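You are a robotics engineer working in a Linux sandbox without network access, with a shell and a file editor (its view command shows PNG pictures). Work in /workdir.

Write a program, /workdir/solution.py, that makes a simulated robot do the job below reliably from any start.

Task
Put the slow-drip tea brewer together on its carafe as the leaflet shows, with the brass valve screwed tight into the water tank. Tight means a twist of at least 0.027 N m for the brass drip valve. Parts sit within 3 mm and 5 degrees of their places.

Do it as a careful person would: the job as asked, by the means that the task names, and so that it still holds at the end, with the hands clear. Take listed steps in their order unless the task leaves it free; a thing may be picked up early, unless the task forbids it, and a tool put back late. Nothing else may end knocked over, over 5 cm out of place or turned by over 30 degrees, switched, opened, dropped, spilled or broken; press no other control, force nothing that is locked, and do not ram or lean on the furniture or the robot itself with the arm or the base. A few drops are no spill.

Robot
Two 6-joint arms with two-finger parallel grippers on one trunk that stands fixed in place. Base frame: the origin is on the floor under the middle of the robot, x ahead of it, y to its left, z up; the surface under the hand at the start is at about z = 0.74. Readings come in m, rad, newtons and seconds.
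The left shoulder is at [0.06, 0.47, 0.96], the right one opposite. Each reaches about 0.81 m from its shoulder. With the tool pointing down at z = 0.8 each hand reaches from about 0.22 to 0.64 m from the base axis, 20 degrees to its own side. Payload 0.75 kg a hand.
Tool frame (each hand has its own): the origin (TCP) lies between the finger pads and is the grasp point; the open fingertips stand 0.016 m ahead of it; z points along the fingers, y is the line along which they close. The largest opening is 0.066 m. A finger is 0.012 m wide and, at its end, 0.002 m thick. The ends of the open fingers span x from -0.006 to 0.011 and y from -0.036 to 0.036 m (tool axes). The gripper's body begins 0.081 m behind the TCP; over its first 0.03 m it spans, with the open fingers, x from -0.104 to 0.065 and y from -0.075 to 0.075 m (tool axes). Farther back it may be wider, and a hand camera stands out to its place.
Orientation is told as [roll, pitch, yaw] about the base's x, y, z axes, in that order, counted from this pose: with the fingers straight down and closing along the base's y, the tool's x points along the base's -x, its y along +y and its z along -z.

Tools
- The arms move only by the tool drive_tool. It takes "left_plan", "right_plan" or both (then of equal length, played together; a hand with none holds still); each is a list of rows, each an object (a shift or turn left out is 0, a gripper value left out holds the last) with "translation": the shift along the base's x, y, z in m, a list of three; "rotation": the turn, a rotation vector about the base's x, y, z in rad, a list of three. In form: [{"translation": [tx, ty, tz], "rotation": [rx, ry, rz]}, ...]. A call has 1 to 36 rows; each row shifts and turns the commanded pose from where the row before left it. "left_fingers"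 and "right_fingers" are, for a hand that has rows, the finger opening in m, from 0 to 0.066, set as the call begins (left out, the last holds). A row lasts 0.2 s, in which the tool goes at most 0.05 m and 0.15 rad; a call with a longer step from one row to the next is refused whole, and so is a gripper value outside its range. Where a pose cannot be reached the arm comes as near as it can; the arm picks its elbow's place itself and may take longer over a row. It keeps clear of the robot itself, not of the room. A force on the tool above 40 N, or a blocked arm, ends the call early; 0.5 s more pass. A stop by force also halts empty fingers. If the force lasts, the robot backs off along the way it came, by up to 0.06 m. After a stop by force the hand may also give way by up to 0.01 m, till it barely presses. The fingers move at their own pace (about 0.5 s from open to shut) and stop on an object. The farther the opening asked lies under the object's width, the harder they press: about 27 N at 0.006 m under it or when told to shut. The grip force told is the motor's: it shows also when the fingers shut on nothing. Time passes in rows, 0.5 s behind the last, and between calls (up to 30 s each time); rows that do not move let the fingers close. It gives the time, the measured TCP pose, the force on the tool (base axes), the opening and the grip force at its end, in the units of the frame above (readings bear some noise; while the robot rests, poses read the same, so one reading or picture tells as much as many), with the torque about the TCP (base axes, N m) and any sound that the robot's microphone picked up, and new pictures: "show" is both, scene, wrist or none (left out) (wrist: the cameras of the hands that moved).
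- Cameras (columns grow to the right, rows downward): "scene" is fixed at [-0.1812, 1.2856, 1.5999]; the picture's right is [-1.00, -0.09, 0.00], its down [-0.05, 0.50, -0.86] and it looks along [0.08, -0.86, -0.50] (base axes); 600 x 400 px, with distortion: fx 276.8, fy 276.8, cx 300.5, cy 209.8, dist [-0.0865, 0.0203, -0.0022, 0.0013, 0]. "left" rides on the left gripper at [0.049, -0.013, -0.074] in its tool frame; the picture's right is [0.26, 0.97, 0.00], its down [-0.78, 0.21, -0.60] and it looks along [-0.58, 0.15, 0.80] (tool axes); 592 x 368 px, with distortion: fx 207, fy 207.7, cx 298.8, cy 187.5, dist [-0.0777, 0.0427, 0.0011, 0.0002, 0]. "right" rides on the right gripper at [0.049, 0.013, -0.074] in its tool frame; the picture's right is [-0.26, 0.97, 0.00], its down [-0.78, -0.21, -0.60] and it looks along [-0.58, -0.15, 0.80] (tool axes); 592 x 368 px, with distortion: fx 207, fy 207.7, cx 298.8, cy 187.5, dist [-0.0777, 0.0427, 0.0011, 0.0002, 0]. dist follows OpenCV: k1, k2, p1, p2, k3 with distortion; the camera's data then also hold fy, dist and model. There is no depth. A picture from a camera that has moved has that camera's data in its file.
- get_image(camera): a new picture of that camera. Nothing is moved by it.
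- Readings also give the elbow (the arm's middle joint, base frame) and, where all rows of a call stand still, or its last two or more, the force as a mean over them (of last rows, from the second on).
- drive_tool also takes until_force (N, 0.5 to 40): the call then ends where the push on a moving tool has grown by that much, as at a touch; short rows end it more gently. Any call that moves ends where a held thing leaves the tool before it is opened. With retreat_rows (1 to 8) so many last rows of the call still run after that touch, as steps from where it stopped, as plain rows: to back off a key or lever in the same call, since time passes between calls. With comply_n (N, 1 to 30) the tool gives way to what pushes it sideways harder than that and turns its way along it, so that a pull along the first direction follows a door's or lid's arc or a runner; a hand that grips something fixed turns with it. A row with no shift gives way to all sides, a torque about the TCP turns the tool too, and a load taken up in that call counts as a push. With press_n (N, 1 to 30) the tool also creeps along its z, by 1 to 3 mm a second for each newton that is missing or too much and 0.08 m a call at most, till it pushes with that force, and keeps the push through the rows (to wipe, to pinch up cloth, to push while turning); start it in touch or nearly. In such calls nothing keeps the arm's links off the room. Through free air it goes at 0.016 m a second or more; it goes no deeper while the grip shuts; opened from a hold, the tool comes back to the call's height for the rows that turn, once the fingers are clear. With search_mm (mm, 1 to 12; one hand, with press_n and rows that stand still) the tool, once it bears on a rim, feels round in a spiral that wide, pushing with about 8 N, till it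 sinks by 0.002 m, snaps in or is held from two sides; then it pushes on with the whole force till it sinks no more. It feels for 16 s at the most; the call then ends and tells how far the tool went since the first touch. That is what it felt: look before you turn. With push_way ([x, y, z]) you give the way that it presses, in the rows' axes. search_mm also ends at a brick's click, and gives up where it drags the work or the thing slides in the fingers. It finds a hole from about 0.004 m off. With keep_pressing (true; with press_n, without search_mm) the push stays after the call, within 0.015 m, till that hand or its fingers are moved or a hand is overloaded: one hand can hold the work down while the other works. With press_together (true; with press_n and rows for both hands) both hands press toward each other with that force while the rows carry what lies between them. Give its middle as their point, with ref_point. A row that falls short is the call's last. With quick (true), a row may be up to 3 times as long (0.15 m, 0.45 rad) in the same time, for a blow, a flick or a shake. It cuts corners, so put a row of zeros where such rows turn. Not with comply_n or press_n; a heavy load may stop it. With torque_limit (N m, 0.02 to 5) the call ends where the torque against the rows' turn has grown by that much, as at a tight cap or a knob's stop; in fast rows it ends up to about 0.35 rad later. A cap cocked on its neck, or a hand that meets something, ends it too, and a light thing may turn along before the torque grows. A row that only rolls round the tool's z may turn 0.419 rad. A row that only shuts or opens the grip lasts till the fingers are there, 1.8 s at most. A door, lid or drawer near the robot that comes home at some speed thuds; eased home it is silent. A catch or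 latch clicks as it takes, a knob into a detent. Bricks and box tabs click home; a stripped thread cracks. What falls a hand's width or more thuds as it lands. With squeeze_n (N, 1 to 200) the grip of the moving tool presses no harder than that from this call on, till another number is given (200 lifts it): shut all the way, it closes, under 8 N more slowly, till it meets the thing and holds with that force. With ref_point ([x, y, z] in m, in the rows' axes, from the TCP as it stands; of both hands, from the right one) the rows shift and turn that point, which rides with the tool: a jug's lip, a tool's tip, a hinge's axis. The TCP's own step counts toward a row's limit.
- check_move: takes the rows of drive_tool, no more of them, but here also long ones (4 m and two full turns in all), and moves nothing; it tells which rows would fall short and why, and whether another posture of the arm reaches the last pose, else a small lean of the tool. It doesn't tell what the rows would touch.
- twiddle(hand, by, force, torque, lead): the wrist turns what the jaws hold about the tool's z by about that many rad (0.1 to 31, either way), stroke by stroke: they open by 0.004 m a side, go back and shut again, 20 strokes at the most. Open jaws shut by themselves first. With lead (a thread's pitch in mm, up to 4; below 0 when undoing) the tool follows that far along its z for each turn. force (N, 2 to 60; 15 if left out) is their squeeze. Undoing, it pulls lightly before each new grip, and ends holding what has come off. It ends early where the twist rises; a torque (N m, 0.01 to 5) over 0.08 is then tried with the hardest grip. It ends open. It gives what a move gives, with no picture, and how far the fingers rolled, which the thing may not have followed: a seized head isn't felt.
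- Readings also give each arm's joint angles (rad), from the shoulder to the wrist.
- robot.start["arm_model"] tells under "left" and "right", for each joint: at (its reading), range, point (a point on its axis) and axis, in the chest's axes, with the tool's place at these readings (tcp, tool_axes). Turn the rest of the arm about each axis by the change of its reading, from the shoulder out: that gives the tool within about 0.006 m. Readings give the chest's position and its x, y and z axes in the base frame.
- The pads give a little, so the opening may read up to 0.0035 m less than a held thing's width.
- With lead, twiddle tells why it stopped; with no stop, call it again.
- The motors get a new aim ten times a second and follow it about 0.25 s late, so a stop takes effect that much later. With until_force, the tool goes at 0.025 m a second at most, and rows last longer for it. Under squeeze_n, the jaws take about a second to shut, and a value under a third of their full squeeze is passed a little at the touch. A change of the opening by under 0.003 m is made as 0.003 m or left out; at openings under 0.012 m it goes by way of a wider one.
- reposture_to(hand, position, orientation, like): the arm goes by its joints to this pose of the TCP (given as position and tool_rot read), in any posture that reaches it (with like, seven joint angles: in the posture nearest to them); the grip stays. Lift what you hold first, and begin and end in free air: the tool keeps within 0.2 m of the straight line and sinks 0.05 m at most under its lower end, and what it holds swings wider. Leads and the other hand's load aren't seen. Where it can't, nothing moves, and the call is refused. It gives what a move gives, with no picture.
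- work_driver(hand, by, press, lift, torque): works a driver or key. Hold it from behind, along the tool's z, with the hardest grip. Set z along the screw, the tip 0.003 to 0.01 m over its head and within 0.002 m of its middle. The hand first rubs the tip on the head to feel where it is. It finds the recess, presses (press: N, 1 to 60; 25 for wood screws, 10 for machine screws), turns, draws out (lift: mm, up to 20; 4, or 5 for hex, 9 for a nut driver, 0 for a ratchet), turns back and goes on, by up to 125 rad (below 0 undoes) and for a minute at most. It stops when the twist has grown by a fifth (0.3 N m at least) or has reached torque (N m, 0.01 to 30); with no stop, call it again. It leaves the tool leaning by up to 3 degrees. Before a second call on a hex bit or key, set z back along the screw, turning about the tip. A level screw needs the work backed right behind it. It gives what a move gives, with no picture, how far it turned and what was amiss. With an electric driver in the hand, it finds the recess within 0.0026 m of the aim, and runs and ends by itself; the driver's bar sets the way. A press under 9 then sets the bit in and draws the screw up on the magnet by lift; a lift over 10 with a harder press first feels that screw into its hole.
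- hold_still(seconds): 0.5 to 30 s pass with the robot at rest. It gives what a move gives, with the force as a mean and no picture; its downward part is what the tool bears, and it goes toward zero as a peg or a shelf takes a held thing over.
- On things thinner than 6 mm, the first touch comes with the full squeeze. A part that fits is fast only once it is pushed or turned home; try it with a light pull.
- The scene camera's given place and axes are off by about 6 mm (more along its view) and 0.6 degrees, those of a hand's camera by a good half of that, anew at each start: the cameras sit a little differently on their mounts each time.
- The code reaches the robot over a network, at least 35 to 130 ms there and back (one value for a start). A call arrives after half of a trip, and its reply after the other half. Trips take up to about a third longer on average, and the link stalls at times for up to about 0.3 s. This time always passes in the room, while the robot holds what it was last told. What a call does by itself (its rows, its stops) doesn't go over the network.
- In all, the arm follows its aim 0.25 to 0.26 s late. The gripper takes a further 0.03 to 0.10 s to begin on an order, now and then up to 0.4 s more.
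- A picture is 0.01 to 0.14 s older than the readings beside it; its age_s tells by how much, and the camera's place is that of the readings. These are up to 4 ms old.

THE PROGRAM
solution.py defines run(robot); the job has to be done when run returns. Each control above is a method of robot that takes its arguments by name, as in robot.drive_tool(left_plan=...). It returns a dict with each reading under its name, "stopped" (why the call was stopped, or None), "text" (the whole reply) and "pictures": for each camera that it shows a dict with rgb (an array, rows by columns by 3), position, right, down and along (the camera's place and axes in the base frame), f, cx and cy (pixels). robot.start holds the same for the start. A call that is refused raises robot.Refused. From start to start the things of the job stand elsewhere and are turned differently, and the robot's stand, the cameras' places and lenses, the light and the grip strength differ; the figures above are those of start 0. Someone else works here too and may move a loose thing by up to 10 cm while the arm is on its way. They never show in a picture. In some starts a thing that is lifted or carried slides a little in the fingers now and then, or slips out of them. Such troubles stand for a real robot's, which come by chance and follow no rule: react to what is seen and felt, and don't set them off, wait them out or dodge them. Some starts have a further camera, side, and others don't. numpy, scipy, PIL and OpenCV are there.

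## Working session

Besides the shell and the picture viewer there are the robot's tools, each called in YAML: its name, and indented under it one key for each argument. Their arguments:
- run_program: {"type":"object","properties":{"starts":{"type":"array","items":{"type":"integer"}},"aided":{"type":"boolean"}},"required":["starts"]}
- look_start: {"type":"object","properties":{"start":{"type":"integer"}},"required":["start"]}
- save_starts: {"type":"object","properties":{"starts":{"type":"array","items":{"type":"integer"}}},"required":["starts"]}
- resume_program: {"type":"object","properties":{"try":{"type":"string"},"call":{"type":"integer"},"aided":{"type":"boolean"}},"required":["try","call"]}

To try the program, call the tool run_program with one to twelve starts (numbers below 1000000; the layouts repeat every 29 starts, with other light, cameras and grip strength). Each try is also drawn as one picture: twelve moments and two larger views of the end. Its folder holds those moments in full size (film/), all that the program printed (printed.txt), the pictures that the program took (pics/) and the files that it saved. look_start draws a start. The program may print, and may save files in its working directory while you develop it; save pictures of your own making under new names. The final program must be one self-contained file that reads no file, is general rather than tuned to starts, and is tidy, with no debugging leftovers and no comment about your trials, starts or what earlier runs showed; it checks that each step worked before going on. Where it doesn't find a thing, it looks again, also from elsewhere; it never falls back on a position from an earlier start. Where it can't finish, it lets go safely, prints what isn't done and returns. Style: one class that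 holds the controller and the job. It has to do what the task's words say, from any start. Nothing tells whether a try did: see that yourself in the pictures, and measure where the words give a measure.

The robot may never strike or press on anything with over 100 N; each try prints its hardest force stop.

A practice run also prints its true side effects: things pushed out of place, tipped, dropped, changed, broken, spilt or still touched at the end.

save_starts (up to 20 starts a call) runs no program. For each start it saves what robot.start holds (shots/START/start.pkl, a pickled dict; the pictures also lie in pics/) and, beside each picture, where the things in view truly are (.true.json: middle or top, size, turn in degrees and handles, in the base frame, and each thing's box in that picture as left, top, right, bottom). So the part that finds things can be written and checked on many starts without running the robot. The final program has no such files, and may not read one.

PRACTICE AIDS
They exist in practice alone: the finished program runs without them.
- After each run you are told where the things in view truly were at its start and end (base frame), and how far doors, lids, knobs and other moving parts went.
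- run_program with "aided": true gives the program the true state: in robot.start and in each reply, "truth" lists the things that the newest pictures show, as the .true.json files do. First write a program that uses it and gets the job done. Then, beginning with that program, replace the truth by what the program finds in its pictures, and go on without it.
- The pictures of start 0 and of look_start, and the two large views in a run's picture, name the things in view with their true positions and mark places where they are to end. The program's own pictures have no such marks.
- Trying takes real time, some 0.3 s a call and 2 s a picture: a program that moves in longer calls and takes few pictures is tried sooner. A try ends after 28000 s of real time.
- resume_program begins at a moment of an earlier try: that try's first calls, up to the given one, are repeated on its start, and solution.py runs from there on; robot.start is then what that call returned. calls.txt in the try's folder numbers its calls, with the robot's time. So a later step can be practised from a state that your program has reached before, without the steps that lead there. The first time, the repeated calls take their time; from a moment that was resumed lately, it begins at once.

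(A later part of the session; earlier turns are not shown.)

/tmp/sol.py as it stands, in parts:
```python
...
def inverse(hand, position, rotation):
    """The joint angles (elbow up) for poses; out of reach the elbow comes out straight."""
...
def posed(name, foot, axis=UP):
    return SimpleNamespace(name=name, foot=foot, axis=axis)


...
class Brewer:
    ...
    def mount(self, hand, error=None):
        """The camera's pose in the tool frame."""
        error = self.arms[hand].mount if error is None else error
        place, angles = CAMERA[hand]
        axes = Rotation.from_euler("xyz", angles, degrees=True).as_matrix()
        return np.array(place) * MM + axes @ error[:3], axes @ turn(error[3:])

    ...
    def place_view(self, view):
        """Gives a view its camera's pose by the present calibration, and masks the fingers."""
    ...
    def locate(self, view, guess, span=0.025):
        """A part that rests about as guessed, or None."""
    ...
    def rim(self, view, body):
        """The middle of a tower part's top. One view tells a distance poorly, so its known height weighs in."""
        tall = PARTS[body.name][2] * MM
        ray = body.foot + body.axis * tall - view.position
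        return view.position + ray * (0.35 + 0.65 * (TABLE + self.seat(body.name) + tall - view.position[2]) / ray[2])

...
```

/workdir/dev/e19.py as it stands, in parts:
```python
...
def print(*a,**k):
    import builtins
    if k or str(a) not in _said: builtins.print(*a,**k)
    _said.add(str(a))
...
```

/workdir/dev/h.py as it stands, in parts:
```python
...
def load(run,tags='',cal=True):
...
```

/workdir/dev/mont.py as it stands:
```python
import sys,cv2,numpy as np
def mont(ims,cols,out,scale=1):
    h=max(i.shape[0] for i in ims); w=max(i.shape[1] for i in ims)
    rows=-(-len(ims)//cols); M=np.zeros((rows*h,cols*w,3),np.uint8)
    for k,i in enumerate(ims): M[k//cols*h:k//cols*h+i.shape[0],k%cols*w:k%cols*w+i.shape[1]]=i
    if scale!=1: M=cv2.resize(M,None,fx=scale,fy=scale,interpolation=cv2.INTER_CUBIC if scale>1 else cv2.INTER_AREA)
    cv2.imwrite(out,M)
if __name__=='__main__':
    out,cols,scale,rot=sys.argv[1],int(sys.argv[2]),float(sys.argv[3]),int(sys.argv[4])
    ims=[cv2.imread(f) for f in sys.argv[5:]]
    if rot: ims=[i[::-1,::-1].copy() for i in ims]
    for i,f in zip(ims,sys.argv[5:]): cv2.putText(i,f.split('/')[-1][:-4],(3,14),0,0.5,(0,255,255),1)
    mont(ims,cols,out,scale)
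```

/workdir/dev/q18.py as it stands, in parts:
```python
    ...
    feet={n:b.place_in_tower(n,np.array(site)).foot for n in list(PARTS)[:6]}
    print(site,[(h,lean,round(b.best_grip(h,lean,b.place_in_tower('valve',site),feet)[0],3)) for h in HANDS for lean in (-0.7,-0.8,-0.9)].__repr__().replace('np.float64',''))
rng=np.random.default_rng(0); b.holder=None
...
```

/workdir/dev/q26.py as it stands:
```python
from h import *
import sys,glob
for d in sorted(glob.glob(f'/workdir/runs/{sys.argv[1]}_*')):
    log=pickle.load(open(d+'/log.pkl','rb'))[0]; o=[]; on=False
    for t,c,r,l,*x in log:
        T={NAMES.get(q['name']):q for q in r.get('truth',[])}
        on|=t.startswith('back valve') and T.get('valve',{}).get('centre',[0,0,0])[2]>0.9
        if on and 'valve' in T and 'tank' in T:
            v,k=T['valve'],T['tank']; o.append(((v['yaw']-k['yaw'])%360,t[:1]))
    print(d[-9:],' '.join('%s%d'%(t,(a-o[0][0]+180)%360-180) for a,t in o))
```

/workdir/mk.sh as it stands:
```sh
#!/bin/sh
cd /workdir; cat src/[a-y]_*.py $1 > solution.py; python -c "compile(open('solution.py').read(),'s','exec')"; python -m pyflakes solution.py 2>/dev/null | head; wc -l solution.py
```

```bash
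cd /workdir; ./mk.sh; grep -n "stroke\|TRUE\|OFF\|torque" runs/057_start2015/say.txt | sed -E 's/np.float64//; s/([0-9]\.[0-9]{2})[0-9]+/\1/' | cut -c1-220; cd dev; timeout 300 python q26.py 057; cd ..; sed -n '320,607p' runs/056_start2015/calls.txt | awk '{printf "%s:%s%s ", $1, substr($4,1,1), (NF>4?"*":"")}' | cut -c1-3000; grep -v "drive_tool$\|get_image$" runs/056_start2015/calls.txt | tail
```

```text
1542 solution.py
35:   OFF collar est [ 1.3 -1. ] [ 0.9 -0.3]
59:   OFF chamber est [ 2.7 -3.3] [ 0.9 -1.3] [ 0.9 -1.3]
72:   OFF basket est [ 1.2 -2.1] [ 0.9 -1.3] [ 0.9 -1.3] [ 0.9 -1.3]
96:   OFF plate est [ 0.9 -1.3] [-0.1 -1.3] [-0.1 -0.3] [0.9 0.7] [ 0.9 -0.3]
120:   OFF tank est [ 2.3 -2.3] [-0.1 -1.3] [-0.1 -0.3] [ 0.9 -0.3] [ 0.9 -0.3] [ 0.9 -0.3]
134:   OFF valve est [ 2.3 -2.3] [-0.1 -1.3] [-0.1 -0.3] [ 0.9 -0.3] [ 0.9 -0.3] [-0.1 -1.3] [-0.1 -1.3]
137:      stroke 4 ((4.98), False) Mz (0.05, 6.8) moves [ 0.1 -0.1 -0.2] [ 0.2 -0.8 -1.7] [ 0.2 -0.9 -1.7]
140:      stroke 4 ((4.97), False) Mz (0.05, 7.9) moves [ 0.4 -0.1 -0.2] [ 0.3 -0.4 -1.8] [ 0.3 -0.3 -1.7]
143:  call 388 drive_tool ['in row 20 (left hand): the torque grew by the amount']
144:      stroke 4 ((2.60), True) Mz (-0.05, 0.4) moves [0.2 0.  0. ] [ 1.5 -0.  -0.5] [ 1.6 -0.1 -0.3]
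147:  call 403 drive_tool ['in row 3 (left hand): the torque grew by the amount ']
148:      stroke 10 ((0.03), True) Mz (-0.02, -3.1) moves [ 0.1  0.1 -1.1] [ 0.2  0.  -3.1] [ 0.2  0.  -2.9]
151:      stroke 8 ((0.48), False) Mz (0.12, 8.0) moves [ 0.1 -0.2 -0.7] [-0.   0.5 -2.5] [-0.   0.5 -2.4]
154:   TRUE est [ 3.6 -2. ] [ 0.9 -1.3] [ 0.9 -0.3] [ 1.9 -0.3] [ 2.9 -0.3] [ 3.9 -0.3] [ 3.9 -0.3]
157:   TRUE est [-0.1  0.4] [-1.1  0.7] [-1.1  0.7] [-1.1  1.7] [-1.1  1.7] [-0.1  1.7] [-0.1  1.7]
170:   OFF lid est [0.3 2.3] [-1.1  0.7] [-1.1  0.7] [-1.1  1.7] [-1.1  1.7] [-0.1  2.7] [-0.1  2.7] [0.9 2.7]
start2015 b0 k0 k72 k147 k0 k0 k0 k-1 p-1 p-1 a-1 n-1 b-1
320:g 321:d 322:d 323:g 324:d 325:d 326:d 327:d 328:d 329:g 330:d 331:d 332:d 333:d 334:d 335:d 336:d 337:g 338:d 339:d 340:d 341:g 342:d 343:d 344:d 345:g 346:d 347:d 348:d 349:d 350:d 351:d 352:d 353:d 354:d 355:d 356:d 357:d 358:g 359:d 360:d 361:d 362:d 363:d 364:d 365:d 366:d 367:d 368:d 369:d 370:g 371:d 372:d 373:d 374:d 375:d 376:d 377:d 378:d 379:r 380:d 381:d 382:g 383:d 384:d 385:d 386:d 387:d 388:d 389:d 390:d 391:d 392:d 393:d 394:d 395:d 396:d 397:g 398:d 399:d 400:d 401:d 402:d 403:d 404:d 405:d 406:d 407:d 408:g 409:d 410:d 411:d 412:d 413:d 414:d 415:d 416:d 417:d 418:d 419:d 420:g 421:d 422:d 423:d 424:d 425:d 426:d 427:d 428:d 429:r 430:d 431:d 432:g 433:d 434:d 435:d 436:d 437:d 438:d 439:d 440:d 441:d 442:d 443:d 444:d 445:d 446:d 447:g 448:d 449:d 450:d 451:d 452:d 453:d 454:d 455:d 456:d 457:d 458:d 459:d 460:d 461:g 462:d 463:d 464:d 465:d 466:d 467:d 468:d 469:d 470:r 471:d 472:d 473:g 474:d 475:d 476:d 477:d 478:d 479:d 480:d 481:d 482:d 483:d 484:d 485:d 486:g 487:d 488:d 489:d 490:d 491:d 492:d 493:d 494:d 495:d 496:d 497:d 498:d 499:g 500:d 501:d 502:d 503:d 504:d 505:d 506:d 507:d 508:r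 509:d 510:d 511:g 512:d 513:d 514:d 515:d 516:d 517:d 518:d 519:d 520:d 521:d 522:d 523:d 524:d 525:d 526:d 527:g 528:d 529:d 530:d 531:d 532:d 533:d 534:d 535:d 536:d 537:d 538:d 539:d 540:d 541:d 542:d 543:d 544:d 545:d 546:d 547:g 548:d 549:d 550:d 551:d 552:d 553:d 554:d 555:d 556:d 557:d 558:d 559:d 560:d 561:d 562:d 563:d 564:g 565:d 566:d 567:d 568:d 569:d 570:d 571:d 572:d 573:d 574:d 575:d 576:d 577:d 578:d 579:d 580:d 581:d 582:d 583:g 584:d 585:d 586:d 587:g 588:d 589:d 590:g 591:d 592:d 593:d 594:d 595:d 596:g 597:d 598:d 599:d 600:g 601:d 602:d 603:d 604:d 605:d 606:g 607:d 
1 0.8 s reposture_to
2 1.5 s reposture_to
379 573.1 s reposture_to
429 664.6 s reposture_to
470 758.8 s reposture_to
508 818.5 s reposture_to
```

```bash
cd /workdir; cat src/c_see.py src/d_fit.py; cat dev/h.py; ls runs/056_start2015/pics | tail -44 | tr '\n' ' '; cat runs/056_start2015/pics/$(ls runs/056_start2015/pics | grep json | tail -1)
```

```text
    # ------------------------------------------------------------------ seeing

    def mount(self, hand, error=None):
        """The camera's pose in the tool frame."""
        error = self.arms[hand].mount if error is None else error
        place, angles = CAMERA[hand]
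        axes = Rotation.from_euler("xyz", angles, degrees=True).as_matrix()
        return np.array(place) * MM + axes @ error[:3], axes @ turn(error[3:])

    def look(self, hand):
        """A new picture from a hand's camera, taken at rest."""
        self.drive(hand, [self.arms[hand].aim])
        picture = self.robot.get_image(camera=hand)["pictures"][hand]
        view = SimpleNamespace(
            hand=hand, rgb=picture["rgb"], gap=self.gap(hand), features={},
            q=inverse(hand, *self.reading(hand)), dist=picture.get("dist", np.zeros(5)),
            focal=np.array([picture["f"], picture.get("fy", picture["f"])]),
            centre=np.array([picture["cx"], picture["cy"]]))
        self.place_view(view)
        return view

    def place_view(self, view):
        """Gives a view its camera's pose by the present calibration, and masks the fingers."""
        view.tool = position, rotation = forward(view.hand, view.q + self.arms[view.hand].offsets)
        shift, axes = self.mount(view.hand)
        view.position, view.axes = position + rotation @ shift, rotation @ axes
        view.free = np.zeros(view.rgb.shape[:2], np.float32)
        view.free[3:-3, 3:-3] = 1
        for side in (1, -1):
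            hull = (np.array(FINGER_HULL) * MM + [0, view.gap / 2, 0]) * [1, side, 1]
            pixels = project(view, position + hull @ rotation.T)
            cv2.fillConvexPoly(view.free, cv2.convexHull(np.round(pixels).astype(np.int32)), 0)
        view.free = cv2.erode(view.free, np.ones((5, 5)))

    def fit_fingers(self, hand, views):
        """Finds how the camera sits on the hand from the outline of the open fingers."""
        image = np.exp(np.mean([np.log(v.rgb.mean(2) + 15) for v in views], 0)).astype(np.float32)
        points, tangents = [], []
        for side in (1, -1):
            for start, end, count in FINGER_EDGES:
                edge = (np.linspace(start, end, count) * MM + [0, views[0].gap / 2, 0]) * [1, side, 1]
                points.append(edge)
                tangents.append(np.tile(side * unit(edge[-1] - edge[0]), (count, 1)))
        points, tangents = np.vstack(points), np.vstack(tangents)

        def outline(error, shifts=0):
            camera = SimpleNamespace(**vars(views[0]))
            camera.position, camera.axes = self.mount(hand, error)
            return project_edges(camera, points - shifts, tangents)

        def step(blur, pixels, normals):
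            smooth = cv2.GaussianBlur(image, (0, 0), blur)
            return sample(smooth, pixels + 1.3 * blur * normals) - sample(smooth, pixels - 1.3 * blur * normals)

        across, along = np.arange(-12, 12.1, 1.5) * MM, np.arange(-18, 18.1, 2) * MM
        shifts = lattice(across, across, along)
        scores = step(2.0, *outline(np.zeros(6), (shifts @ self.mount(hand, np.zeros(6))[1].T)[:, None]))
        error = np.r_[shifts[np.minimum(scores, 30).mean(1).argmax()], 0, 0, 0]
        for span in (5, 2):
            pixels, normals = outline(error)
            offsets = np.arange(-span, span + 0.01, 0.125)
            profile = step(0.8, pixels[:, None] + offsets[:, None] * normals[:, None], normals[:, None])
            found = pixels + offsets[profile.argmax(1), None] * normals
            error = least_squares(
                lambda e: np.r_[((outline(e)[0] - found) * normals).sum(1) / 0.5, e / MOUNT_DOUBT],
                error, x_scale=MOUNT_DOUBT, loss="soft_l1").x
        self.arms[hand].mount = self.arms[hand].mount_seen = error

    @staticmethod
    def features(view, body, blur):
        """Per pixel, by direction: how marked an edge is, and how the picture gets less green."""
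        tint = TINTS.get(body.name, PALE if body.axis[2] > 0.85 else GREY)
        if (tint, blur) not in view.features:
            def slopes(image):
                return [cv2.Sobel(image, -1, dx, 1 - dx, ksize=1) * (blur / 1.4) for dx in (1, 0)]

            def against_surround(size, floor):
                return view.free / (cv2.GaussianBlur(size, (0, 0), 2 + 1.5 * blur) + floor)

            smooth = cv2.GaussianBlur(view.rgb.astype(np.float32), (0, 0), blur)
            dx, dy = slopes(smooth)
            size = np.sqrt((dx * dx + dy * dy).sum(2)) + 1e-6
            edge = np.array([(dx * dx - dy * dy).sum(2), 2 * (dx * dy).sum(2)]) / size * against_surround(size, 3)
            pale = np.array(slopes(np.log(smooth + 15) @ np.float32(tint)))
            view.features[tint, blur] = np.dstack([*edge, *(pale * against_surround(np.hypot(*pale), 0.01))])
        return view.features[tint, blur]

    @staticmethod
    def hidden(points, eye, body):
        """Whether a part stands between each point and the eye."""
        rays, start = eye - points, points - body.foot
        climb, height = rays @ body.axis, start @ body.axis
        rays, start = rays - climb[:, None] * body.axis, start - height[:, None] * body.axis
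        nearest = -(rays * start).sum(1) / ((rays * rays).sum(1) + 1e-12)
        behind = np.zeros(len(points), bool)
        for radius, bottom, top in np.array(WALLS[body.name])[:, :3] * MM + [-0.0004, 0.0004, -0.0004]:
            ends = np.sort((np.array([[bottom], [top]]) - height) / (climb + 1e-12), axis=0)
            along = np.clip(nearest, np.maximum(ends[0], 0), ends[1])
            behind |= (ends[1] > 0) & (ends[0] < 1) & (norm(start + along[:, None] * rays, axis=1) < radius)
        return behind

    @staticmethod
    def edges(view, body, circles, spacing):
        """Points on a part's circles and on the flanks of its walls: (points, outward, tangents, weights)."""
        eye = view.position - body.foot
        front = eye - (eye @ body.axis) * body.axis
        apart, front = norm(front), unit(front)
        side = np.cross(body.axis, front)
        rows = []
        for radius, height, half, *weight in circles:
            count = 4 * int(np.pi * radius / spacing / 2 + 2)
            angle = (np.arange(count)[:, None] + 0.5) * 2 * np.pi / count
            angle = angle[half * (np.cos(angle[:, 0]) - radius * MM / apart) >= 0]
            out = np.cos(angle) * front + np.sin(angle) * side
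            rows.append((radius * out + height * body.axis, out, np.cross(body.axis, out), weight + 0 * angle))
        for radius, bottom, top, *weight in WALLS[body.name]:
            cosine = radius * MM / apart
            heights = np.arange(bottom + 1, top, spacing * max(1, norm(eye) / apart))[:, None]
            for sign in (1, -1) if cosine < 0.95 else ():
                out = cosine * front + sign * np.sqrt(1 - cosine ** 2) * side + 0 * heights
                rows.append((radius * out + heights * body.axis, out, body.axis + 0 * heights, weight + 0 * heights))
        points, *rest = (np.vstack(column) for column in zip(*rows))
        return body.foot + points * MM, *rest

    def upright_edges(self, view, body, spacing):
        """The edges that show of a part from above."""
        points, _, tangents, _ = edges = self.edges(view, body, CIRCLES[body.name], spacing)
        if body.name in GLASS:
            return edges
        height, radius = (points - body.foot) @ body.axis, norm(np.cross(points - body.foot, body.axis), axis=1)
        inside = (radius < 0.026) & (body.name != "valve") & (abs(tangents @ body.axis) < 0.5)
        shown = inside | ~self.hidden(points, view.position, body)
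        for bore, lip, *_ in np.array(CIRCLES[body.name]) * MM:
            rays = view.position - points
            at_lip = points + rays * ((lip - height) / (rays @ body.axis))[:, None]
            shown &= ~inside | (lip < height + MM) | (norm(np.cross(at_lip - body.foot, body.axis), axis=1) < bore)
        return [column[shown] for column in edges]

    def toppled_edges(self, view, body, spacing):
        """The edges that show of a part from its side. What faces down mirrors the table's colour."""
        circles = [(radius, end, WHOLE, 0.3, 0) for radius, *ends, _, _ in WALLS[body.name] for end in ends]
        circles += [(28.5, STRIPE + side, NEAR, 0.4, -1.5) for side in (2, -2) if body.name == "tank"]
        points, _, tangents, weights = self.edges(view, body, circles, spacing)
        rays = unit(points - view.position)
        across = unit(np.cross(rays, tangents))
        plus, minus = (self.hidden(points + 0.15 * rays + way * across, view.position, body) for way in (0.002, -0.002))
        border = (plus != minus) & (weights[:, 1] == 0)
        beside_stripe = (points - body.foot - STRIPE * MM * body.axis) @ body.axis * (across @ body.axis)
        outward = across * np.where(border, 1.0 * minus - plus, np.sign(beside_stripe))[:, None]
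        weights[border] = [0.5, 0.2] - np.clip(0.6 + 2 * outward[border, 2:], 0, 1) * [0, 1]
        shown = border | ~self.hidden(points, view.position, body)
        return [column[shown] for column in (points, outward, tangents, weights)]

    def outline(self, view, body, screens=(), spacing=3.0):
        """The visible edge points of a part, their normals in the picture and their weights."""
        edges = self.upright_edges if body.axis[2] > 0.85 else self.toppled_edges
        points, outward, tangents, weights = edges(view, body, spacing)
        shown = weights.any(1)
        for screen in screens:
            if screen.name not in GLASS:
                shown &= ~self.hidden(points + 0.003 * unit(screen.foot - points), view.position, screen)
        pixels, normals = project_edges(view, points, tangents)
        normals *= np.sign(((project(view, points + 1e-4 * outward) - pixels) * normals).sum(1))[:, None]
        x, y = normals.T
        weights = np.c_[x * x - y * y, 2 * x * y, x, y] * weights[:, [0, 0, 1, 1]]
        return points[shown], normals[shown], weights[shown]

    def fit(self, view, body, ways, spans, doubts, screens=()):
        """The pose near a guess in which a part's outline matches the picture best.

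        The part may shift along the first three of ways and turn about the others, as far as
        spans in the search and by about doubts in truth."""
        spans, doubts, tall = np.array(spans), np.array(doubts), PARTS[body.name][1] * MM

        def moved(x, points):
            pivot = body.foot + tall * body.axis
            spin = turn(x[..., 3:] @ ways[3:])
            return (pivot + x[..., :3] @ ways[:3])[..., None, :] + (points - pivot) @ np.swapaxes(spin, -1, -2)

        def placed(x):
            foot, top = moved(x, np.array([body.foot, body.foot + body.axis]))
            return posed(body.name, foot, top - foot)

        def flow(x, points, normals):
            at = placed(x)
            arms = points - at.foot - tall * at.axis
            steps = [points + 1e-5 * way for way in (*ways[:3], *np.cross(ways[3:, None], arms))]
            return ((project(view, np.array(steps)) - project(view, points)) * normals).sum(-1).T / 1e-5

        points, normals, _ = self.outline(view, body, spacing=6)
        inside = (abs(project(view, points) - view.centre) < 1.2 * view.centre).all(1)
        if inside.sum() < 10:
            return None
        pace = np.sqrt((flow(0 * spans, points[inside], normals[inside]) ** 2).mean(0))
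        counts = np.minimum(np.round(spans * pace / 1.7), 30).astype(int)
        trials = lattice(*[np.arange(-n, n + 1) * span / max(n, 1) for n, span in zip(counts, spans)])
        points, normals, weights = self.outline(view, body, screens, spacing=6)
        if len(points) < 10:
            return None
        coarse = self.features(view, body, 1.4)
        scores = np.concatenate([np.einsum("npk,pk->n", sample(coarse, project(view, moved(some, points))), weights)
                                 for some in np.array_split(trials, len(trials) // 500 + 1)])
        best = None
        for first in (True, False, False, False):
            x = 0 * spans if first else trials[scores.argmax()]
            scores[norm((trials - x) * pace, axis=1) < 2.5] = -np.inf
            offsets = np.arange(-4, 4.1, 0.25)
            for width in (2, 1.3, 0.9, 0.6):
                points, normals, weights = self.outline(view, placed(x), screens)
                pixels, slope = project(view, points), flow(x, points, normals)
                near = sample(self.features(view, body, 0.7), pixels[:, None] + offsets[:, None] * normals[:, None])
                profile, step = np.einsum("pok,pk->po", near, weights), 0 * x
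                for _ in range(5):
                    nearness = np.exp(-0.5 * ((offsets - (slope @ step)[:, None]) / width) ** 2)
                    pull = np.maximum(profile, 0) ** 2 * nearness
                    pull /= 2 * np.maximum(pull.sum(1, keepdims=True), 3 * width)
                    firmness = slope.T @ (pull.sum(1, keepdims=True) * slope) + np.diag(doubts ** -2.0)
                    step = np.linalg.solve(firmness, slope.T @ (pull @ offsets) - x / doubts ** 2)
                x = x + step
            found = placed(x)
            points, normals, weights = self.outline(view, found, screens)
            pixels, sizes = project(view, points), norm(weights[:, :2], axis=1) + norm(weights[:, 2:], axis=1)
            free = sample(view.free, pixels) @ sizes
            found.score = (sample(self.features(view, body, 0.7), pixels) * weights).sum() / (free + 10)
            found.shown = free / (sizes.sum() + 1)
            if best is None or found.score > best.score:
                best = found
        return best

    def brassiness(self, view, valve):
        """How much yellower a valve's stem is than the table beside it, from 0 to 1."""
        stem = valve.foot + np.linspace(0.018, 0.08, 12)[:, None] * valve.axis
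        aside = 0.009 * unit(np.cross(valve.axis, stem - view.position))
        pixels = project(view, np.array([stem - aside, stem, stem + aside]))
        left, middle, right = sample(self.hues(view), pixels) @ [1, -1, 0]
        return np.clip((middle - np.maximum(left, right)) / 0.24, 0, 1).mean()

    def locate(self, view, guess, span=0.025):
        """A part that rests about as guessed, or None."""
        if guess.axis[2] < 1:
            found = self.fit(view, guess, np.eye(3)[[0, 1, 2, 2]], [span, span, 0, 0.35], [0.03, 0.03, 0.004, 0.3])
            if found and guess.name == "valve":
                found.score += 0.5 * self.brassiness(view, found) - 0.13
            return found if found and found.score > LEAST_TOPPLED_MATCH else None
        found = self.fit(view, guess, np.eye(3)[FIVE_WAYS],
                         [span, span, 0.004, 0, 0], [0.03, 0.03, 0.005, 0.025, 0.025])
        return found if found and found.score > LEAST_MATCH[guess.name] else None

    def locate_load(self, view):
        """The held part, which may have slid or swivelled between the pads."""
        load, (at, axes) = self.arms[view.hand].load, view.tool
        guess = posed(load.name, at + axes @ load.foot, axes @ load.axis)
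        found = self.fit(view, guess, axes.T[FIVE_WAYS], [0.012, 0, 0.016, 0, 0.2], [0.01, 0.001, 0.01, 0.02, 0.1])
        return found if found and found.score > 0.7 * LEAST_MATCH[load.name] else None

    def locate_top(self, view, held):
        """The tower's top part, seen past the held one."""
        name = self.top()
        guess = posed(name, np.r_[self.feet[name][:2], TABLE + self.seat(name)])
        found = self.fit(view, guess, np.eye(3)[FIVE_WAYS],
                         [0.014, 0.014, 0.004, 0, 0], [0.01, 0.01, 0.004, 0.015, 0.015], [held])
        return found if found and found.score > 0.65 * LEAST_MATCH[name] else None

    def rim(self, view, body):
        """The middle of a tower part's top. One view tells a distance poorly, so its known height weighs in."""
        tall = PARTS[body.name][2] * MM
        ray = body.foot + body.axis * tall - view.position
        return view.position + ray * (0.35 + 0.65 * (TABLE + self.seat(body.name) + tall - view.position[2]) / ray[2])
import sys,pickle,glob,os,time,re; sys.path.insert(0,'/workdir/dev')
src=''.join(open(f).read() for f in sorted(glob.glob('/workdir/src/[a-y]_*.py')))
open('/tmp/sol.py','w').write(src)
exec(compile(src,'/tmp/sol.py','exec'))
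from mont import mont
np.set_printoptions(suppress=True,precision=1,linewidth=200)
NAMES={'glass carafe':'carafe','black collar':'collar','short glass chamber':'chamber','steel flower basket':'basket','copper shower plate':'plate','blue-striped water tank':'tank','bamboo lid':'lid','brass drip valve':'valve','bamboo valve holder':'holder'}
TALL={'carafe':88,'collar':26,'chamber':58,'basket':46,'plate':21,'tank':70,'valve':104,'lid':19,'holder':22}
def truthpos(r):
    o={}
    for t in r['truth']:
        if t['name'] in NAMES:
            n=NAMES[t['name']]; z=(t['centre'][2]-TALL[n]/2000+t['foot_top_z'][0]+t['foot_top_z'][1]-TALL[n]/1000)/3
            o[n]=np.array([t['centre'][0],t['centre'][1],0.74 if abs(z-0.74)<0.0006 else z])
            if n=='carafe': a=np.radians(t['yaw']); o[n]-=0.0165*np.array([np.cos(a),np.sin(a),0])
    return o
class Replay:
    def __init__(s,start): s.start=start
    def drive_tool(s,**k): return s.l
    def get_image(s,camera): return s.r
def load(run,tags='',cal=True):
    log,C,start=pickle.load(open(f'/workdir/runs/{run}/log.pkl','rb')); R=Replay(start); b=Brewer(R); V=[]
    if cal and isinstance(C,dict):
        for h,x in C.items(): b.arms[h].offsets,b.arms[h].mount=x[:6],x[6:]; b.arms[h].mount_seen=x[6:]
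    for k,(t,c,r,l,*x) in enumerate(log):
        if not re.search(tags,f'{t} #{k};'): continue
        R.l,R.r=l,r; v=Brewer.look(b,c); v.tag,v.k,v.run=t,k,run; v.truth=truthpos(r) if 'truth' in r else {}; v.meta=x[0] if x else {}
        v.raw={NAMES.get(t['name'],t['name']):t for t in r.get('truth',[])}; V.append(v)
    return b,V
def dots(im,px,col=(0,0,255),s=1,rad=0):
    for p in px.reshape(-1,2): cv2.circle(im,(int(round((p[0]+.5)*s-.5)),int(round((p[1]+.5)*s-.5))),rad,col,-1)
def crop(v,centre,half,size,marks=(),text='',gamma=0.75):
    c=np.round(project(v,centre)).astype(int); r=int(half*v.focal[0]/((centre-v.position)@v.axes[:,2]))+2; s=size/(2*r)
    im=cv2.copyMakeBorder(v.rgb,400,400,400,400,0)[c[1]-r+400:c[1]+r+400,c[0]-r+400:c[0]+r+400,::-1].astype(np.float32)
    im=cv2.resize((255*(im/255)**gamma).astype(np.uint8),(size,size),interpolation=cv2.INTER_CUBIC)
    for px,col in marks: dots(im,px-(c-r),col,s,1)
    im=im[::-1,::-1].copy(); cv2.putText(im,text,(3,13),0,0.45,(0,255,255),1); return im
RUNS11=['011_start%d'%i for i in(1,2,5,6,7,8,10,13,15,16,19,24)]
RUNS34=['033_start5']+['034_start%d'%i for i in(3,8,14,16,24,30,35,40,46,50,55,57)]
398_left.json 398_left.png 411_left.json 411_left.png 424_left.json 424_left.png 440_left.json 440_left.png 451_left.json 451_left.png 464_left.json 464_left.png 477_left.json 477_left.png 493_left.json 493_left.png 508_left.json 508_left.png 520_left.json 520_left.png 534_left.json 534_left.png 547_left.json 547_left.png 559_left.json 559_left.png 576_left.json 576_left.png 596_left.json 596_left.png 614_left.json 614_left.png 633_left.json 633_left.png 638_left.json 638_left.png 641_left.json 641_left.png 647_left.json 647_left.png 651_left.json 651_left.png 657_left.json 657_left.png {"position": [0.3921, 0.251, 1.1157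], "right": [0.2982, 0.9545, 0.0115], "down": [0.7731, -0.2485, 0.5836], "along": [0.5598, -0.1651, -0.812], "f": 207.0, "cx": 298.8, "cy": 187.5, "fy": 207.7, "dist": [-0.0777, 0.0427, 0.0011, 0.0002, 0], "model": "radial", "age_s": 0.025}
```

```bash
cd /workdir/dev; cat > q27.py <<'E'
from h import *
import json
from PIL import Image
b,V=load('057_start2015','knob'); v0=V[0]; h='left'
b.feet=dict(v0.meta['feet']); b.built=list(v0.meta['built'])
for n in [358,370,383,398,411,424,440,451,464,477,493,508,520,534,547,559,576,596,614,633]:
    f=f'/workdir/runs/056_start2015/pics/{n:03d}_left'
    if not os.path.exists(f+'.json'): continue
    j=json.load(open(f+'.json')); A=np.array([j['right'],j['down'],j['along']]).T; u,_,w=np.linalg.svd(A); A=u@w
    s,ax=b.mount(h,np.zeros(6)); R=A@ax.T; p=np.array(j['position'])-R@s
    v=SimpleNamespace(**vars(v0)); v.features={}; v.rgb=np.array(Image.open(f+'.png').convert('RGB')); v.q=inverse(h,p,R); b.place_view(v)
    t=b.locate(v,posed('tank',np.array([0.44,0.238,0.908])))
    print(n,'roll %.2f'%v.q[5],t and (b.rim(v,t)*1e3,round(t.score,2)))
E
timeout 400 python q27.py; cd ..; for d in runs/04[37]_* runs/055_* runs/057_*; do [ -f $d/say.txt ] && echo $d $(grep -h "TRUE" $d/say.txt | python -c "
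import sys,re
for l in sys.stdin:
    g=re.findall(r'\[[^\]]*\]',l); print('est',g[0],'true',g[-1],end=' | ')"); done | cut -c6-
```

```text
358 roll 1.27 None
398 roll -2.49 (array([442.9, 233.1, 977.4]), np.float64(0.69))
411 roll -2.50 (array([442.7, 233.1, 977.2]), np.float64(0.67))
424 roll -2.50 (array([443.3, 233.4, 977.1]), np.float64(0.68))
440 roll -2.50 (array([443.2, 233.1, 977.3]), np.float64(0.7))
451 roll -2.50 (array([443.2, 234.9, 977.5]), np.float64(0.66))
464 roll -2.50 (array([443.1, 236. , 977.3]), np.float64(0.65))
477 roll -2.50 (array([445.2, 235.7, 977.1]), np.float64(0.66))
493 roll -2.50 (array([446. , 236.9, 977.1]), np.float64(0.67))
508 roll -2.50 (array([446.8, 237.1, 977.2]), np.float64(0.7))
520 roll -2.50 (array([446.8, 237.8, 977.2]), np.float64(0.67))
534 roll -2.50 (array([446.8, 238.4, 977.4]), np.float64(0.67))
547 roll -2.50 (array([445.9, 238.8, 977.4]), np.float64(0.68))
559 roll -2.49 (array([446.2, 238.6, 977.3]), np.float64(0.68))
576 roll 0.00 (array([446.3, 237.9, 977.5]), np.float64(0.73))
596 roll 0.00 (array([440. , 236.1, 977.3]), np.float64(0.73))
614 roll 0.00 (array([438.2, 237.5, 977.2]), np.float64(0.69))
633 roll 0.00 (array([439.4, 237.1, 977.4]), np.float64(0.72))
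043_start20
043_start21
043_start22 est [-0.4 -5.7] true [-0.2 -4.4] | est [ 0.5 -0.3] true [0.8 1.6] |
043_start25 est [ 0.4 -0.6] true [-0.1 -1.3] |
043_start26 est [0.9 1.2] true [0.6 0.6] | est [-0.6 -0.5] true [-1.4 -0.4] |
043_start28
047_start100 est [ 0.7 -0.8] true [ 0.2 -0.1] |
047_start110 est [ 4.2 -1.2] true [ 4. -1.4] | est [-0.2 -1.2] true [-1. -1.4] | est [-2.1 0.8] true [-3. 0.6] | est [2.3 0.9] true [2. 0.6] |
047_start114 est [-1. -2.6] true [-0.7 -1.7] | est [ 0.6 -0.2] true [1.3 1.3] |
047_start120 est [ 2.8 -0.6] true [ 2.3 -1.1] | est [-0.4 -0.8] true [-1.7 -1.1] |
047_start127 est [ 2.1 -4.3] true [ 1.2 -4. ] | est [-0.7 -0.5] true [-1.8 -0. ] |
047_start142 est [ 2.7 -1.8] true [ 1.6 -2.4] | est [ 1. -0.6] true [-0.4 -1.4] |
047_start143 est [-1. 1.3] true [-0.5 1.5] | est [-0. 0.2] true [0.5 0.5] |
047_start150 est [-0.1 -0.5] true [ 0.4 -0.4] |
047_start157 est [ 2.9 -0.9] true [ 2.8 -1.5] | est [-0.1 -0.5] true [-0.2 -0.5] |
047_start28 est [-1.8 4. ] true [0.3 4.4] | est [-1.8 0.1] true [ 0.3 -0.6] | est [-1.1 -0.8] true [ 1.3 -0.6] | est [ 0.5 -1.2] true [ 3.3 -1.6] |
055_start160 est [-0.3 0.5] true [-0.7 0.7] |
055_start161 est [-3.2 2.9] true [-3.2 3.4] | est [ 1.5 -1.6] true [ 1.8 -1.6] | est [ 1.2 -0.9] true [ 0.8 -0.6] | est [1.4 0.4] true [1.8 1.4] |
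055_start162 est [0.2 0.6] true [-0.9 0.8] |
055_start163 est [-2. 1.8] true [-1.6 1.7] | est [-0.2 0. ] true [0.4 0.7] |
055_start164 est [ 3.4 -1.5] true [ 3.3 -0.3] | est [0.5 0.5] true [0.3 1.7] |
055_start165 est [ 2.8 -3.2] true [ 2.3 -1.3] | est [-0.2 -0.4] true [-0.7 0.7] |
055_start166 est [1.3 1.1] true [-1. 1.4] | est [ 1.2 -0.8] true [-1. -0.6] |
055_start167 est [ 3.1 -4.1] true [ 3.6 -2.6] | est [-0.4 -1. ] true [-0.4 0.4] |
057_start2015 est [ 3.6 -2. ] true [ 3.9 -0.3] | est [-0.1 0.4] true [-0.1 1.7] |
```

```bash
cd /workdir; cat src/f_plan.py
```

```text
    # ------------------------------------------------------------------ planning

    @staticmethod
    def seat(name):
        """The height of a part's foot above the table once it is in the tower."""
        height = 0
        for below, (_, _, tall, sunk) in PARTS.items():
            if below == name:
                return (VALVE_SEAT if name == "valve" else height - sunk) * MM
            if below != "valve":
                height += tall - sunk

    def body(self, name):
        return posed(name, self.feet[name], self.toppled.get(name, UP))

    def place_in_tower(self, name, site):
        return posed(name, np.r_[site, TABLE + self.seat(name)])

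    def obstacles(self, feet, but=None):
        """The parts as upright cylinders: x, y, radius and top."""
        cylinders = [(0, 0, 0, 0)]
        if self.holder is not None and (but != "valve" or but in self.toppled):
            cylinders.append((*self.holder[:2], 0.028 if but == "valve" else 0.036, TABLE + 0.022))
        for name in set(feet) - {but}:
            foot, (radius, _, tall, _) = feet[name], np.array(PARTS[name]) * MM
            if name in self.toppled:
                spine = foot + np.linspace(0.3 * tall, 0.9 * tall, 4)[:, None] * self.toppled[name]
                cylinders += [(x, y, radius, z + radius) for x, y, z in spine]
            else:
                cylinders.append((*foot[:2], radius, foot[2] + tall))
            if name == "carafe":
                cylinders.append((*foot[:2], self.berth, foot[2] + 0.078))
        return np.array(cylinders)

    @staticmethod
    def slack(q):
        """How far joint angles are from the ends of their useful range."""
        return np.minimum(q - JOINT_RANGE[0], JOINT_RANGE[1] - q).min(-1)

    def clearance(self, hand, q, cylinders, load=None, gap=OPEN):
        """The least distance of the hand, the forearm and a held part from everything else."""
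        side = np.vstack([np.array(FINGER_POINTS) * MM + [0, gap / 2, 0], np.array(BODY_POINTS) * MM])
        cloud = np.vstack([side, side * [1, -1, 1]])
        position, rotation = forward(hand, q)
        points = position[..., None, :] + cloud @ np.swapaxes(rotation, -1, -2)
        trunk = np.maximum(points[..., 0] - 0.16, points[..., 2] - 0.88)
        table = (points[..., 2] - TABLE) * np.where(cloud[:, 2] > -0.05, 4, 1)     # the fingers may come closer
        room = np.minimum(trunk, table).min(-1)
        fore = (about_z(q[..., 0]) @ about_y(q[..., 1] + q[..., 2]))[..., None, :, 2]
        wrist = (position - WRIST * rotation[..., 2])[..., None, :]
        blobs = [(points, 0), (wrist - np.arange(0, 0.3, 0.04)[:, None] * fore - 0.04 * UP, 0.04)]
        if load is not None:
            radius, _, tall, _ = np.array(PARTS[load.name]) * MM
            axis = (rotation @ load.axis)[..., None, :]
            underside = (position + rotation @ load.foot)[..., None, :] + np.linspace(0, tall, 3)[:, None] * axis
            underside[..., 2] -= radius * norm(axis[..., :2], axis=-1)
            room = np.minimum(room, underside[..., 2].min(-1) - TABLE + 0.008)
            blobs.append((underside, CARAFE_SWEEP if load.name == "carafe" else radius))
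        for centres, wide in blobs:
            apart = norm(centres[..., None, :2] - cylinders[:, :2], axis=-1) - cylinders[:, 2] - wide
            room = np.minimum(room, np.maximum(apart, centres[..., None, 2] - cylinders[:, 3]).min((-1, -2)))
        return room

    @staticmethod
    def grip_pose(body, rotation):
        """The tool's pose for gripping a part. A standing valve is held on the wrist's own axis."""
        place = np.maximum(body.foot + body.axis * PARTS[body.name][1] * MM, [-np.inf, -np.inf, TABLE + 0.011])
        return place - rotation @ (PINCH * [body.name != "valve" or body.axis[2] < 1, 1, 1]), rotation

    @staticmethod
    def peep(goal, rotation):
        """The sidestep from above the tower that shows most of its top past the held part."""
        share = np.maximum(1 - np.arccos(-rotation[..., 2, 2:]) / 0.5, 0) * (on_tower(goal) and goal.name != "valve")
        return 0.035 * share * unit(np.cross(rotation[..., 1], UP))

    def best_grip(self, hand, lean, body, feet):
        """The best way to hold a part at a place, the fingers at this lean from its axis: (merit, rotation).

        The hand has to fit there, backed off along the fingers, and lifted."""
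        upright = body.axis[2] == 1
        swerves = np.linspace(-0.75, 0.75, 11) if upright and 0 < lean < 0.75 else np.linspace(-np.pi, np.pi, 21)
        ahead = heading_to(hand, body.foot) if upright else np.arctan2(body.axis[1], body.axis[0])
        rotations = swivel(UP, body.axis) @ attitude(ahead + swerves, lean)
        position, back = self.grip_pose(body, rotations)[0], -STANDOFF * rotations[..., 2]
        up = position + rise(body) * UP
        ways = [position, position + 0.5 * back, position + back, up, up + self.peep(body, rotations)]
        q = inverse(hand, np.array(ways), rotations)
        room = self.clearance(hand, q, self.obstacles(feet, body.name), gap=opening(body)).min(0)
        slack = self.slack(q).min(0)
        merit = np.minimum(room, 0.03) + 0.03 - 0.012 * np.arccos(np.clip(-rotations[:, 2, 2], -1, 1))
        merit -= 0.01 * abs(swerves) / swerves.max() if upright else 0.03 * abs(rotations[:, 2, 1])
        merit -= 0.04 * np.maximum(0.2 - slack, 0)
        merit *= (slack > 0) & (room > 0.006)
        return merit.max(), rotations[merit.argmax()]

    def grips(self, body, feet):
        """The ways to take a part where it is, the best first. One that has often failed counts less."""
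        grips = []
        for hand in HANDS:
            for lean in TOPPLED_LEANS if body.axis[2] < 1 else LEANS[:1] if body.name == "valve" else LEANS:
                merit, rotation = self.best_grip(hand, lean, body, feet)
                if merit > 0:
                    trust = 0.7 ** max(self.tries[body.name, hand, lean] - 1, 0)
                    grips.append(SimpleNamespace(hand=hand, lean=lean, merit=merit * trust, pick=rotation))
        return sorted(grips, key=lambda grip: -grip.merit)

    def plan_carry(self, grips, goal, feet):
        """The grip that serves best for setting a part down like this, or None."""
        low, high = (-np.pi, np.pi) if goal.axis[2] < 1 else (-0.95, 1.05)
        if on_tower(goal):
            low, high = (-1.25, 0.01) if goal.name == "valve" else (-0.01, 0.75)
        best = None
        for grip in grips:
            if low < grip.lean < high and grip.merit > (best.merit if best else 0):
                merit, rotation = self.best_grip(grip.hand, grip.lean, goal, feet)
                merit = min(merit, grip.merit) - 0.002 * abs(grip.lean)
                if merit > (best.merit if best else 0):
                    best = SimpleNamespace(**{**vars(grip), "merit": merit}, put=rotation, goal=goal)
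        return best

    def route(self, hand, position, rotation):
        """The lowest clear joint path to a pose: up, across and down."""
        load = self.arms[hand].load
        cylinders = self.obstacles(self.feet, load.name if load else None)
        ends = [self.pose(hand), (position, rotation)]

        def riser(end, height, reach):
            at, axes = end
            wrist = at + UP * max(height - at[2], 0) - WRIST * axes[:, 2] - SHOULDER[hand]
            wrist[:2] *= min(1, np.sqrt(max(reach ** 2 - wrist[2] ** 2, 0.04)) / norm(wrist[:2]))
            top = SHOULDER[hand] + wrist + WRIST * axes[:, 2]
            t = np.linspace(0, 1, int(norm(top - at) / 0.025) + 2)[:, None]
            return inverse(hand, at + (top - at) * np.where([0, 0, 1], t, t * t), axes)

        best = None
        for cost, height, reach in sorted((h + 0.8 * (0.595 - r), h, r) for h in np.arange(0.8, 1.2, 0.03)
                                          for r in (0.595, 0.55, 0.5, 0.45)):
            up, down = (riser(end, height, reach) for end in ends)
            turns = abs(down[-1] - up[-1])
            across = np.linspace(up[-1], down[-1], int(max(turns[:3].max() / 0.06, turns.max() / 0.12)) + 2)
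            path = np.vstack([up, across[1:-1], down[::-1]])
            room = self.clearance(hand, path, cylinders, load)
            tool = forward(hand, path)[0]
            room = np.minimum(room, 0.62 + 0.45 * (tool[:, 2] - TABLE) - tool[:, 0] + (tool[:, 2] > 1.04))
            way = np.r_[0, np.cumsum(norm(np.diff(tool, axis=0), axis=1) + 0.05 * abs(np.diff(path[:, 5])))]
            wanted = np.minimum(np.minimum(room[0] + 0.3 * way, room[-1] + 0.3 * (way[-1] - way)) - 0.004, 0.03)
            spare = min((room - wanted).min(), self.slack(path[1:]).min() + 0.08)
            if best is None or spare > best[0]:
                best = spare, path
            if spare >= 0:
                break
        if best[0] < -0.015:
            raise Mishap(f"there is no clear way for the {hand} hand")
        return best[1][1:]

    def travel(self, hand, position, rotation):
        """Goes to a pose by a clear way, and finds the way anew after a stop."""
        for _ in range(3):
            if not self.arms[hand].anchored:
                self.anchor(hand)
            arrived = self.follow(hand, self.route(hand, position, rotation))
            self.check_hold(hand)
            if arrived:
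                return
        raise Mishap(f"the {hand} hand is stopped on its way")

    def plan_stacking(self, body, site):
        """A plan for bringing a part to a tower at this site once its turn comes, or None."""
        earlier = list(PARTS)[:list(PARTS).index(body.name)]
        feet = {**self.feet, **{name: self.place_in_tower(name, site).foot for name in earlier}}
        return self.plan_carry(self.grips(body, feet), self.place_in_tower(body.name, site), feet)

    def in_the_way(self, site):
        """The loose parts that have to leave before a tower is built there, and the job's cost."""
        blockers, cost = [], 99 * (norm(self.holder[:2] - site) < 0.122)
        for name, foot in self.feet.items():
            apart = norm(foot[:2] - site)
            if name == "carafe" and apart < 0.001:
                continue
            plan = self.plan_stacking(self.body(name), site)
            if name != "carafe" and apart < (0.122 if plan else 0.17):
                blockers.append(name)
            cost += 1 + 20 * (0.04 - plan.merit) if plan and name not in blockers else 2.6 + 99 * (name == "valve")
        return blockers, cost

    def choose_site(self):
        """Where the tower will stand: the left hand must get above it, upright, with the valve."""
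        left = SHOULDER["left"][:2]
        sites = [left + reach * np.array([np.cos(a), np.sin(a)])
                 for reach in (0.485, 0.44) for a in np.arange(-1.1, -0.2, 0.05)]
        sites = [site for site in sites if self.margin(site) > 0.065]
        if norm(self.feet["carafe"][:2] - left) < 0.49 or not sites:
            sites.append(self.feet["carafe"][:2])
        return min(sites, key=lambda site: self.in_the_way(site)[1])

    def clear_spots(self, name):
        """The free places on the table, those first that are roomy and near the part."""
        others = [foot[:2] for other, foot in self.feet.items() if other != name] + [self.holder[:2]]
        spots = lattice(np.arange(0.25, 0.58, 0.025), np.arange(-0.33, 0.46, 0.025))
        room = norm(spots[:, None] - others, axis=-1).min(1)
        room = np.minimum(room, norm(spots - self.feet["carafe"][:2], axis=1) - 0.03 + (name == "carafe"))
        room = np.minimum(room, norm(spots - self.site, axis=1) - 0.06)
        price = norm(spots - self.feet[name][:2], axis=1) - 3 * np.minimum(room, 0.13)
        usable = (room > 0.09) & (self.margin(spots) > 0.06)
        return [np.r_[spots[i], TABLE] for i in np.argsort(price) if usable[i]]

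    def standing_places(self, name):
        return [posed(name, foot) for foot in ([self.holder] if name == "valve" else self.clear_spots(name))]

    def lying_places(self, name):
        """Free places for a part on its side, with its top toward a shoulder."""
        places = []
        for spot in self.clear_spots(name) if name in RESTS else ():
            (tilt, lift), hand = RESTS[name][-1], HANDS[int(spot[1] < 0)]
            axis = slanted(heading_to(hand, spot) + np.pi, tilt)
            places.append(posed(name, spot + (lift * UP - axis * [1, 1, 0] * PARTS[name][2] / 2) * MM, axis))
        return places

    def plan_onward(self, body):
        """A plan for the move after this: to the tower, or, for a wide part on its side, onto its foot."""
        if body.axis[2] == 1 or body.name == "valve":
            return self.plan_stacking(body, self.site)
        return self.plan_carry(self.grips(body, self.feet), posed(body.name, np.r_[body.foot[:2], TABLE]), self.feet)

    def plan_aside(self, name):
        """A plan that brings a part to a free place, if possible one from which it can go on, or None."""
        grips, plans = self.grips(self.body(name), self.feet), []
        standing = self.standing_places(name) if name != "valve" else []
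        lying = self.lying_places(name) if name in self.toppled else []
        for goals in standing, lying:
            for plan in filter(None, (self.plan_carry(grips, goal, self.feet) for goal in goals)):
                onward = self.plan_onward(plan.goal)
                headway = onward.merit + min(plan.merit, 0.045) if onward else -norm(plan.goal.foot[:2] - self.site)
                plans.append((headway - 0.0001 * len(plans), plan))
                if headway > 0.085 or len(plans) > 40 and max(row[0] for row in plans) > 0:
                    break
            if plans:
                return max(plans, key=lambda row: row[0])[1]
        return None

    def plan_detour(self, name):
        """A plan that moves a part aside, or else a neighbour that keeps the hands from it."""
        apart = {other: norm(foot[:2] - self.feet[name][:2]) for other, foot in self.feet.items()}
        for other in sorted(apart, key=apart.get):
            plan = apart[other] < 0.15 and other not in self.built and self.plan_aside(other)
            if plan:
                return plan
        if self.built and self.berth > CARAFE_BELLY:
            self.berth = CARAFE_BELLY
            raise Mishap(f"the {name} cannot be had without going close to the carafe")
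        raise Trouble(f"the hands cannot get at the {name}")
```

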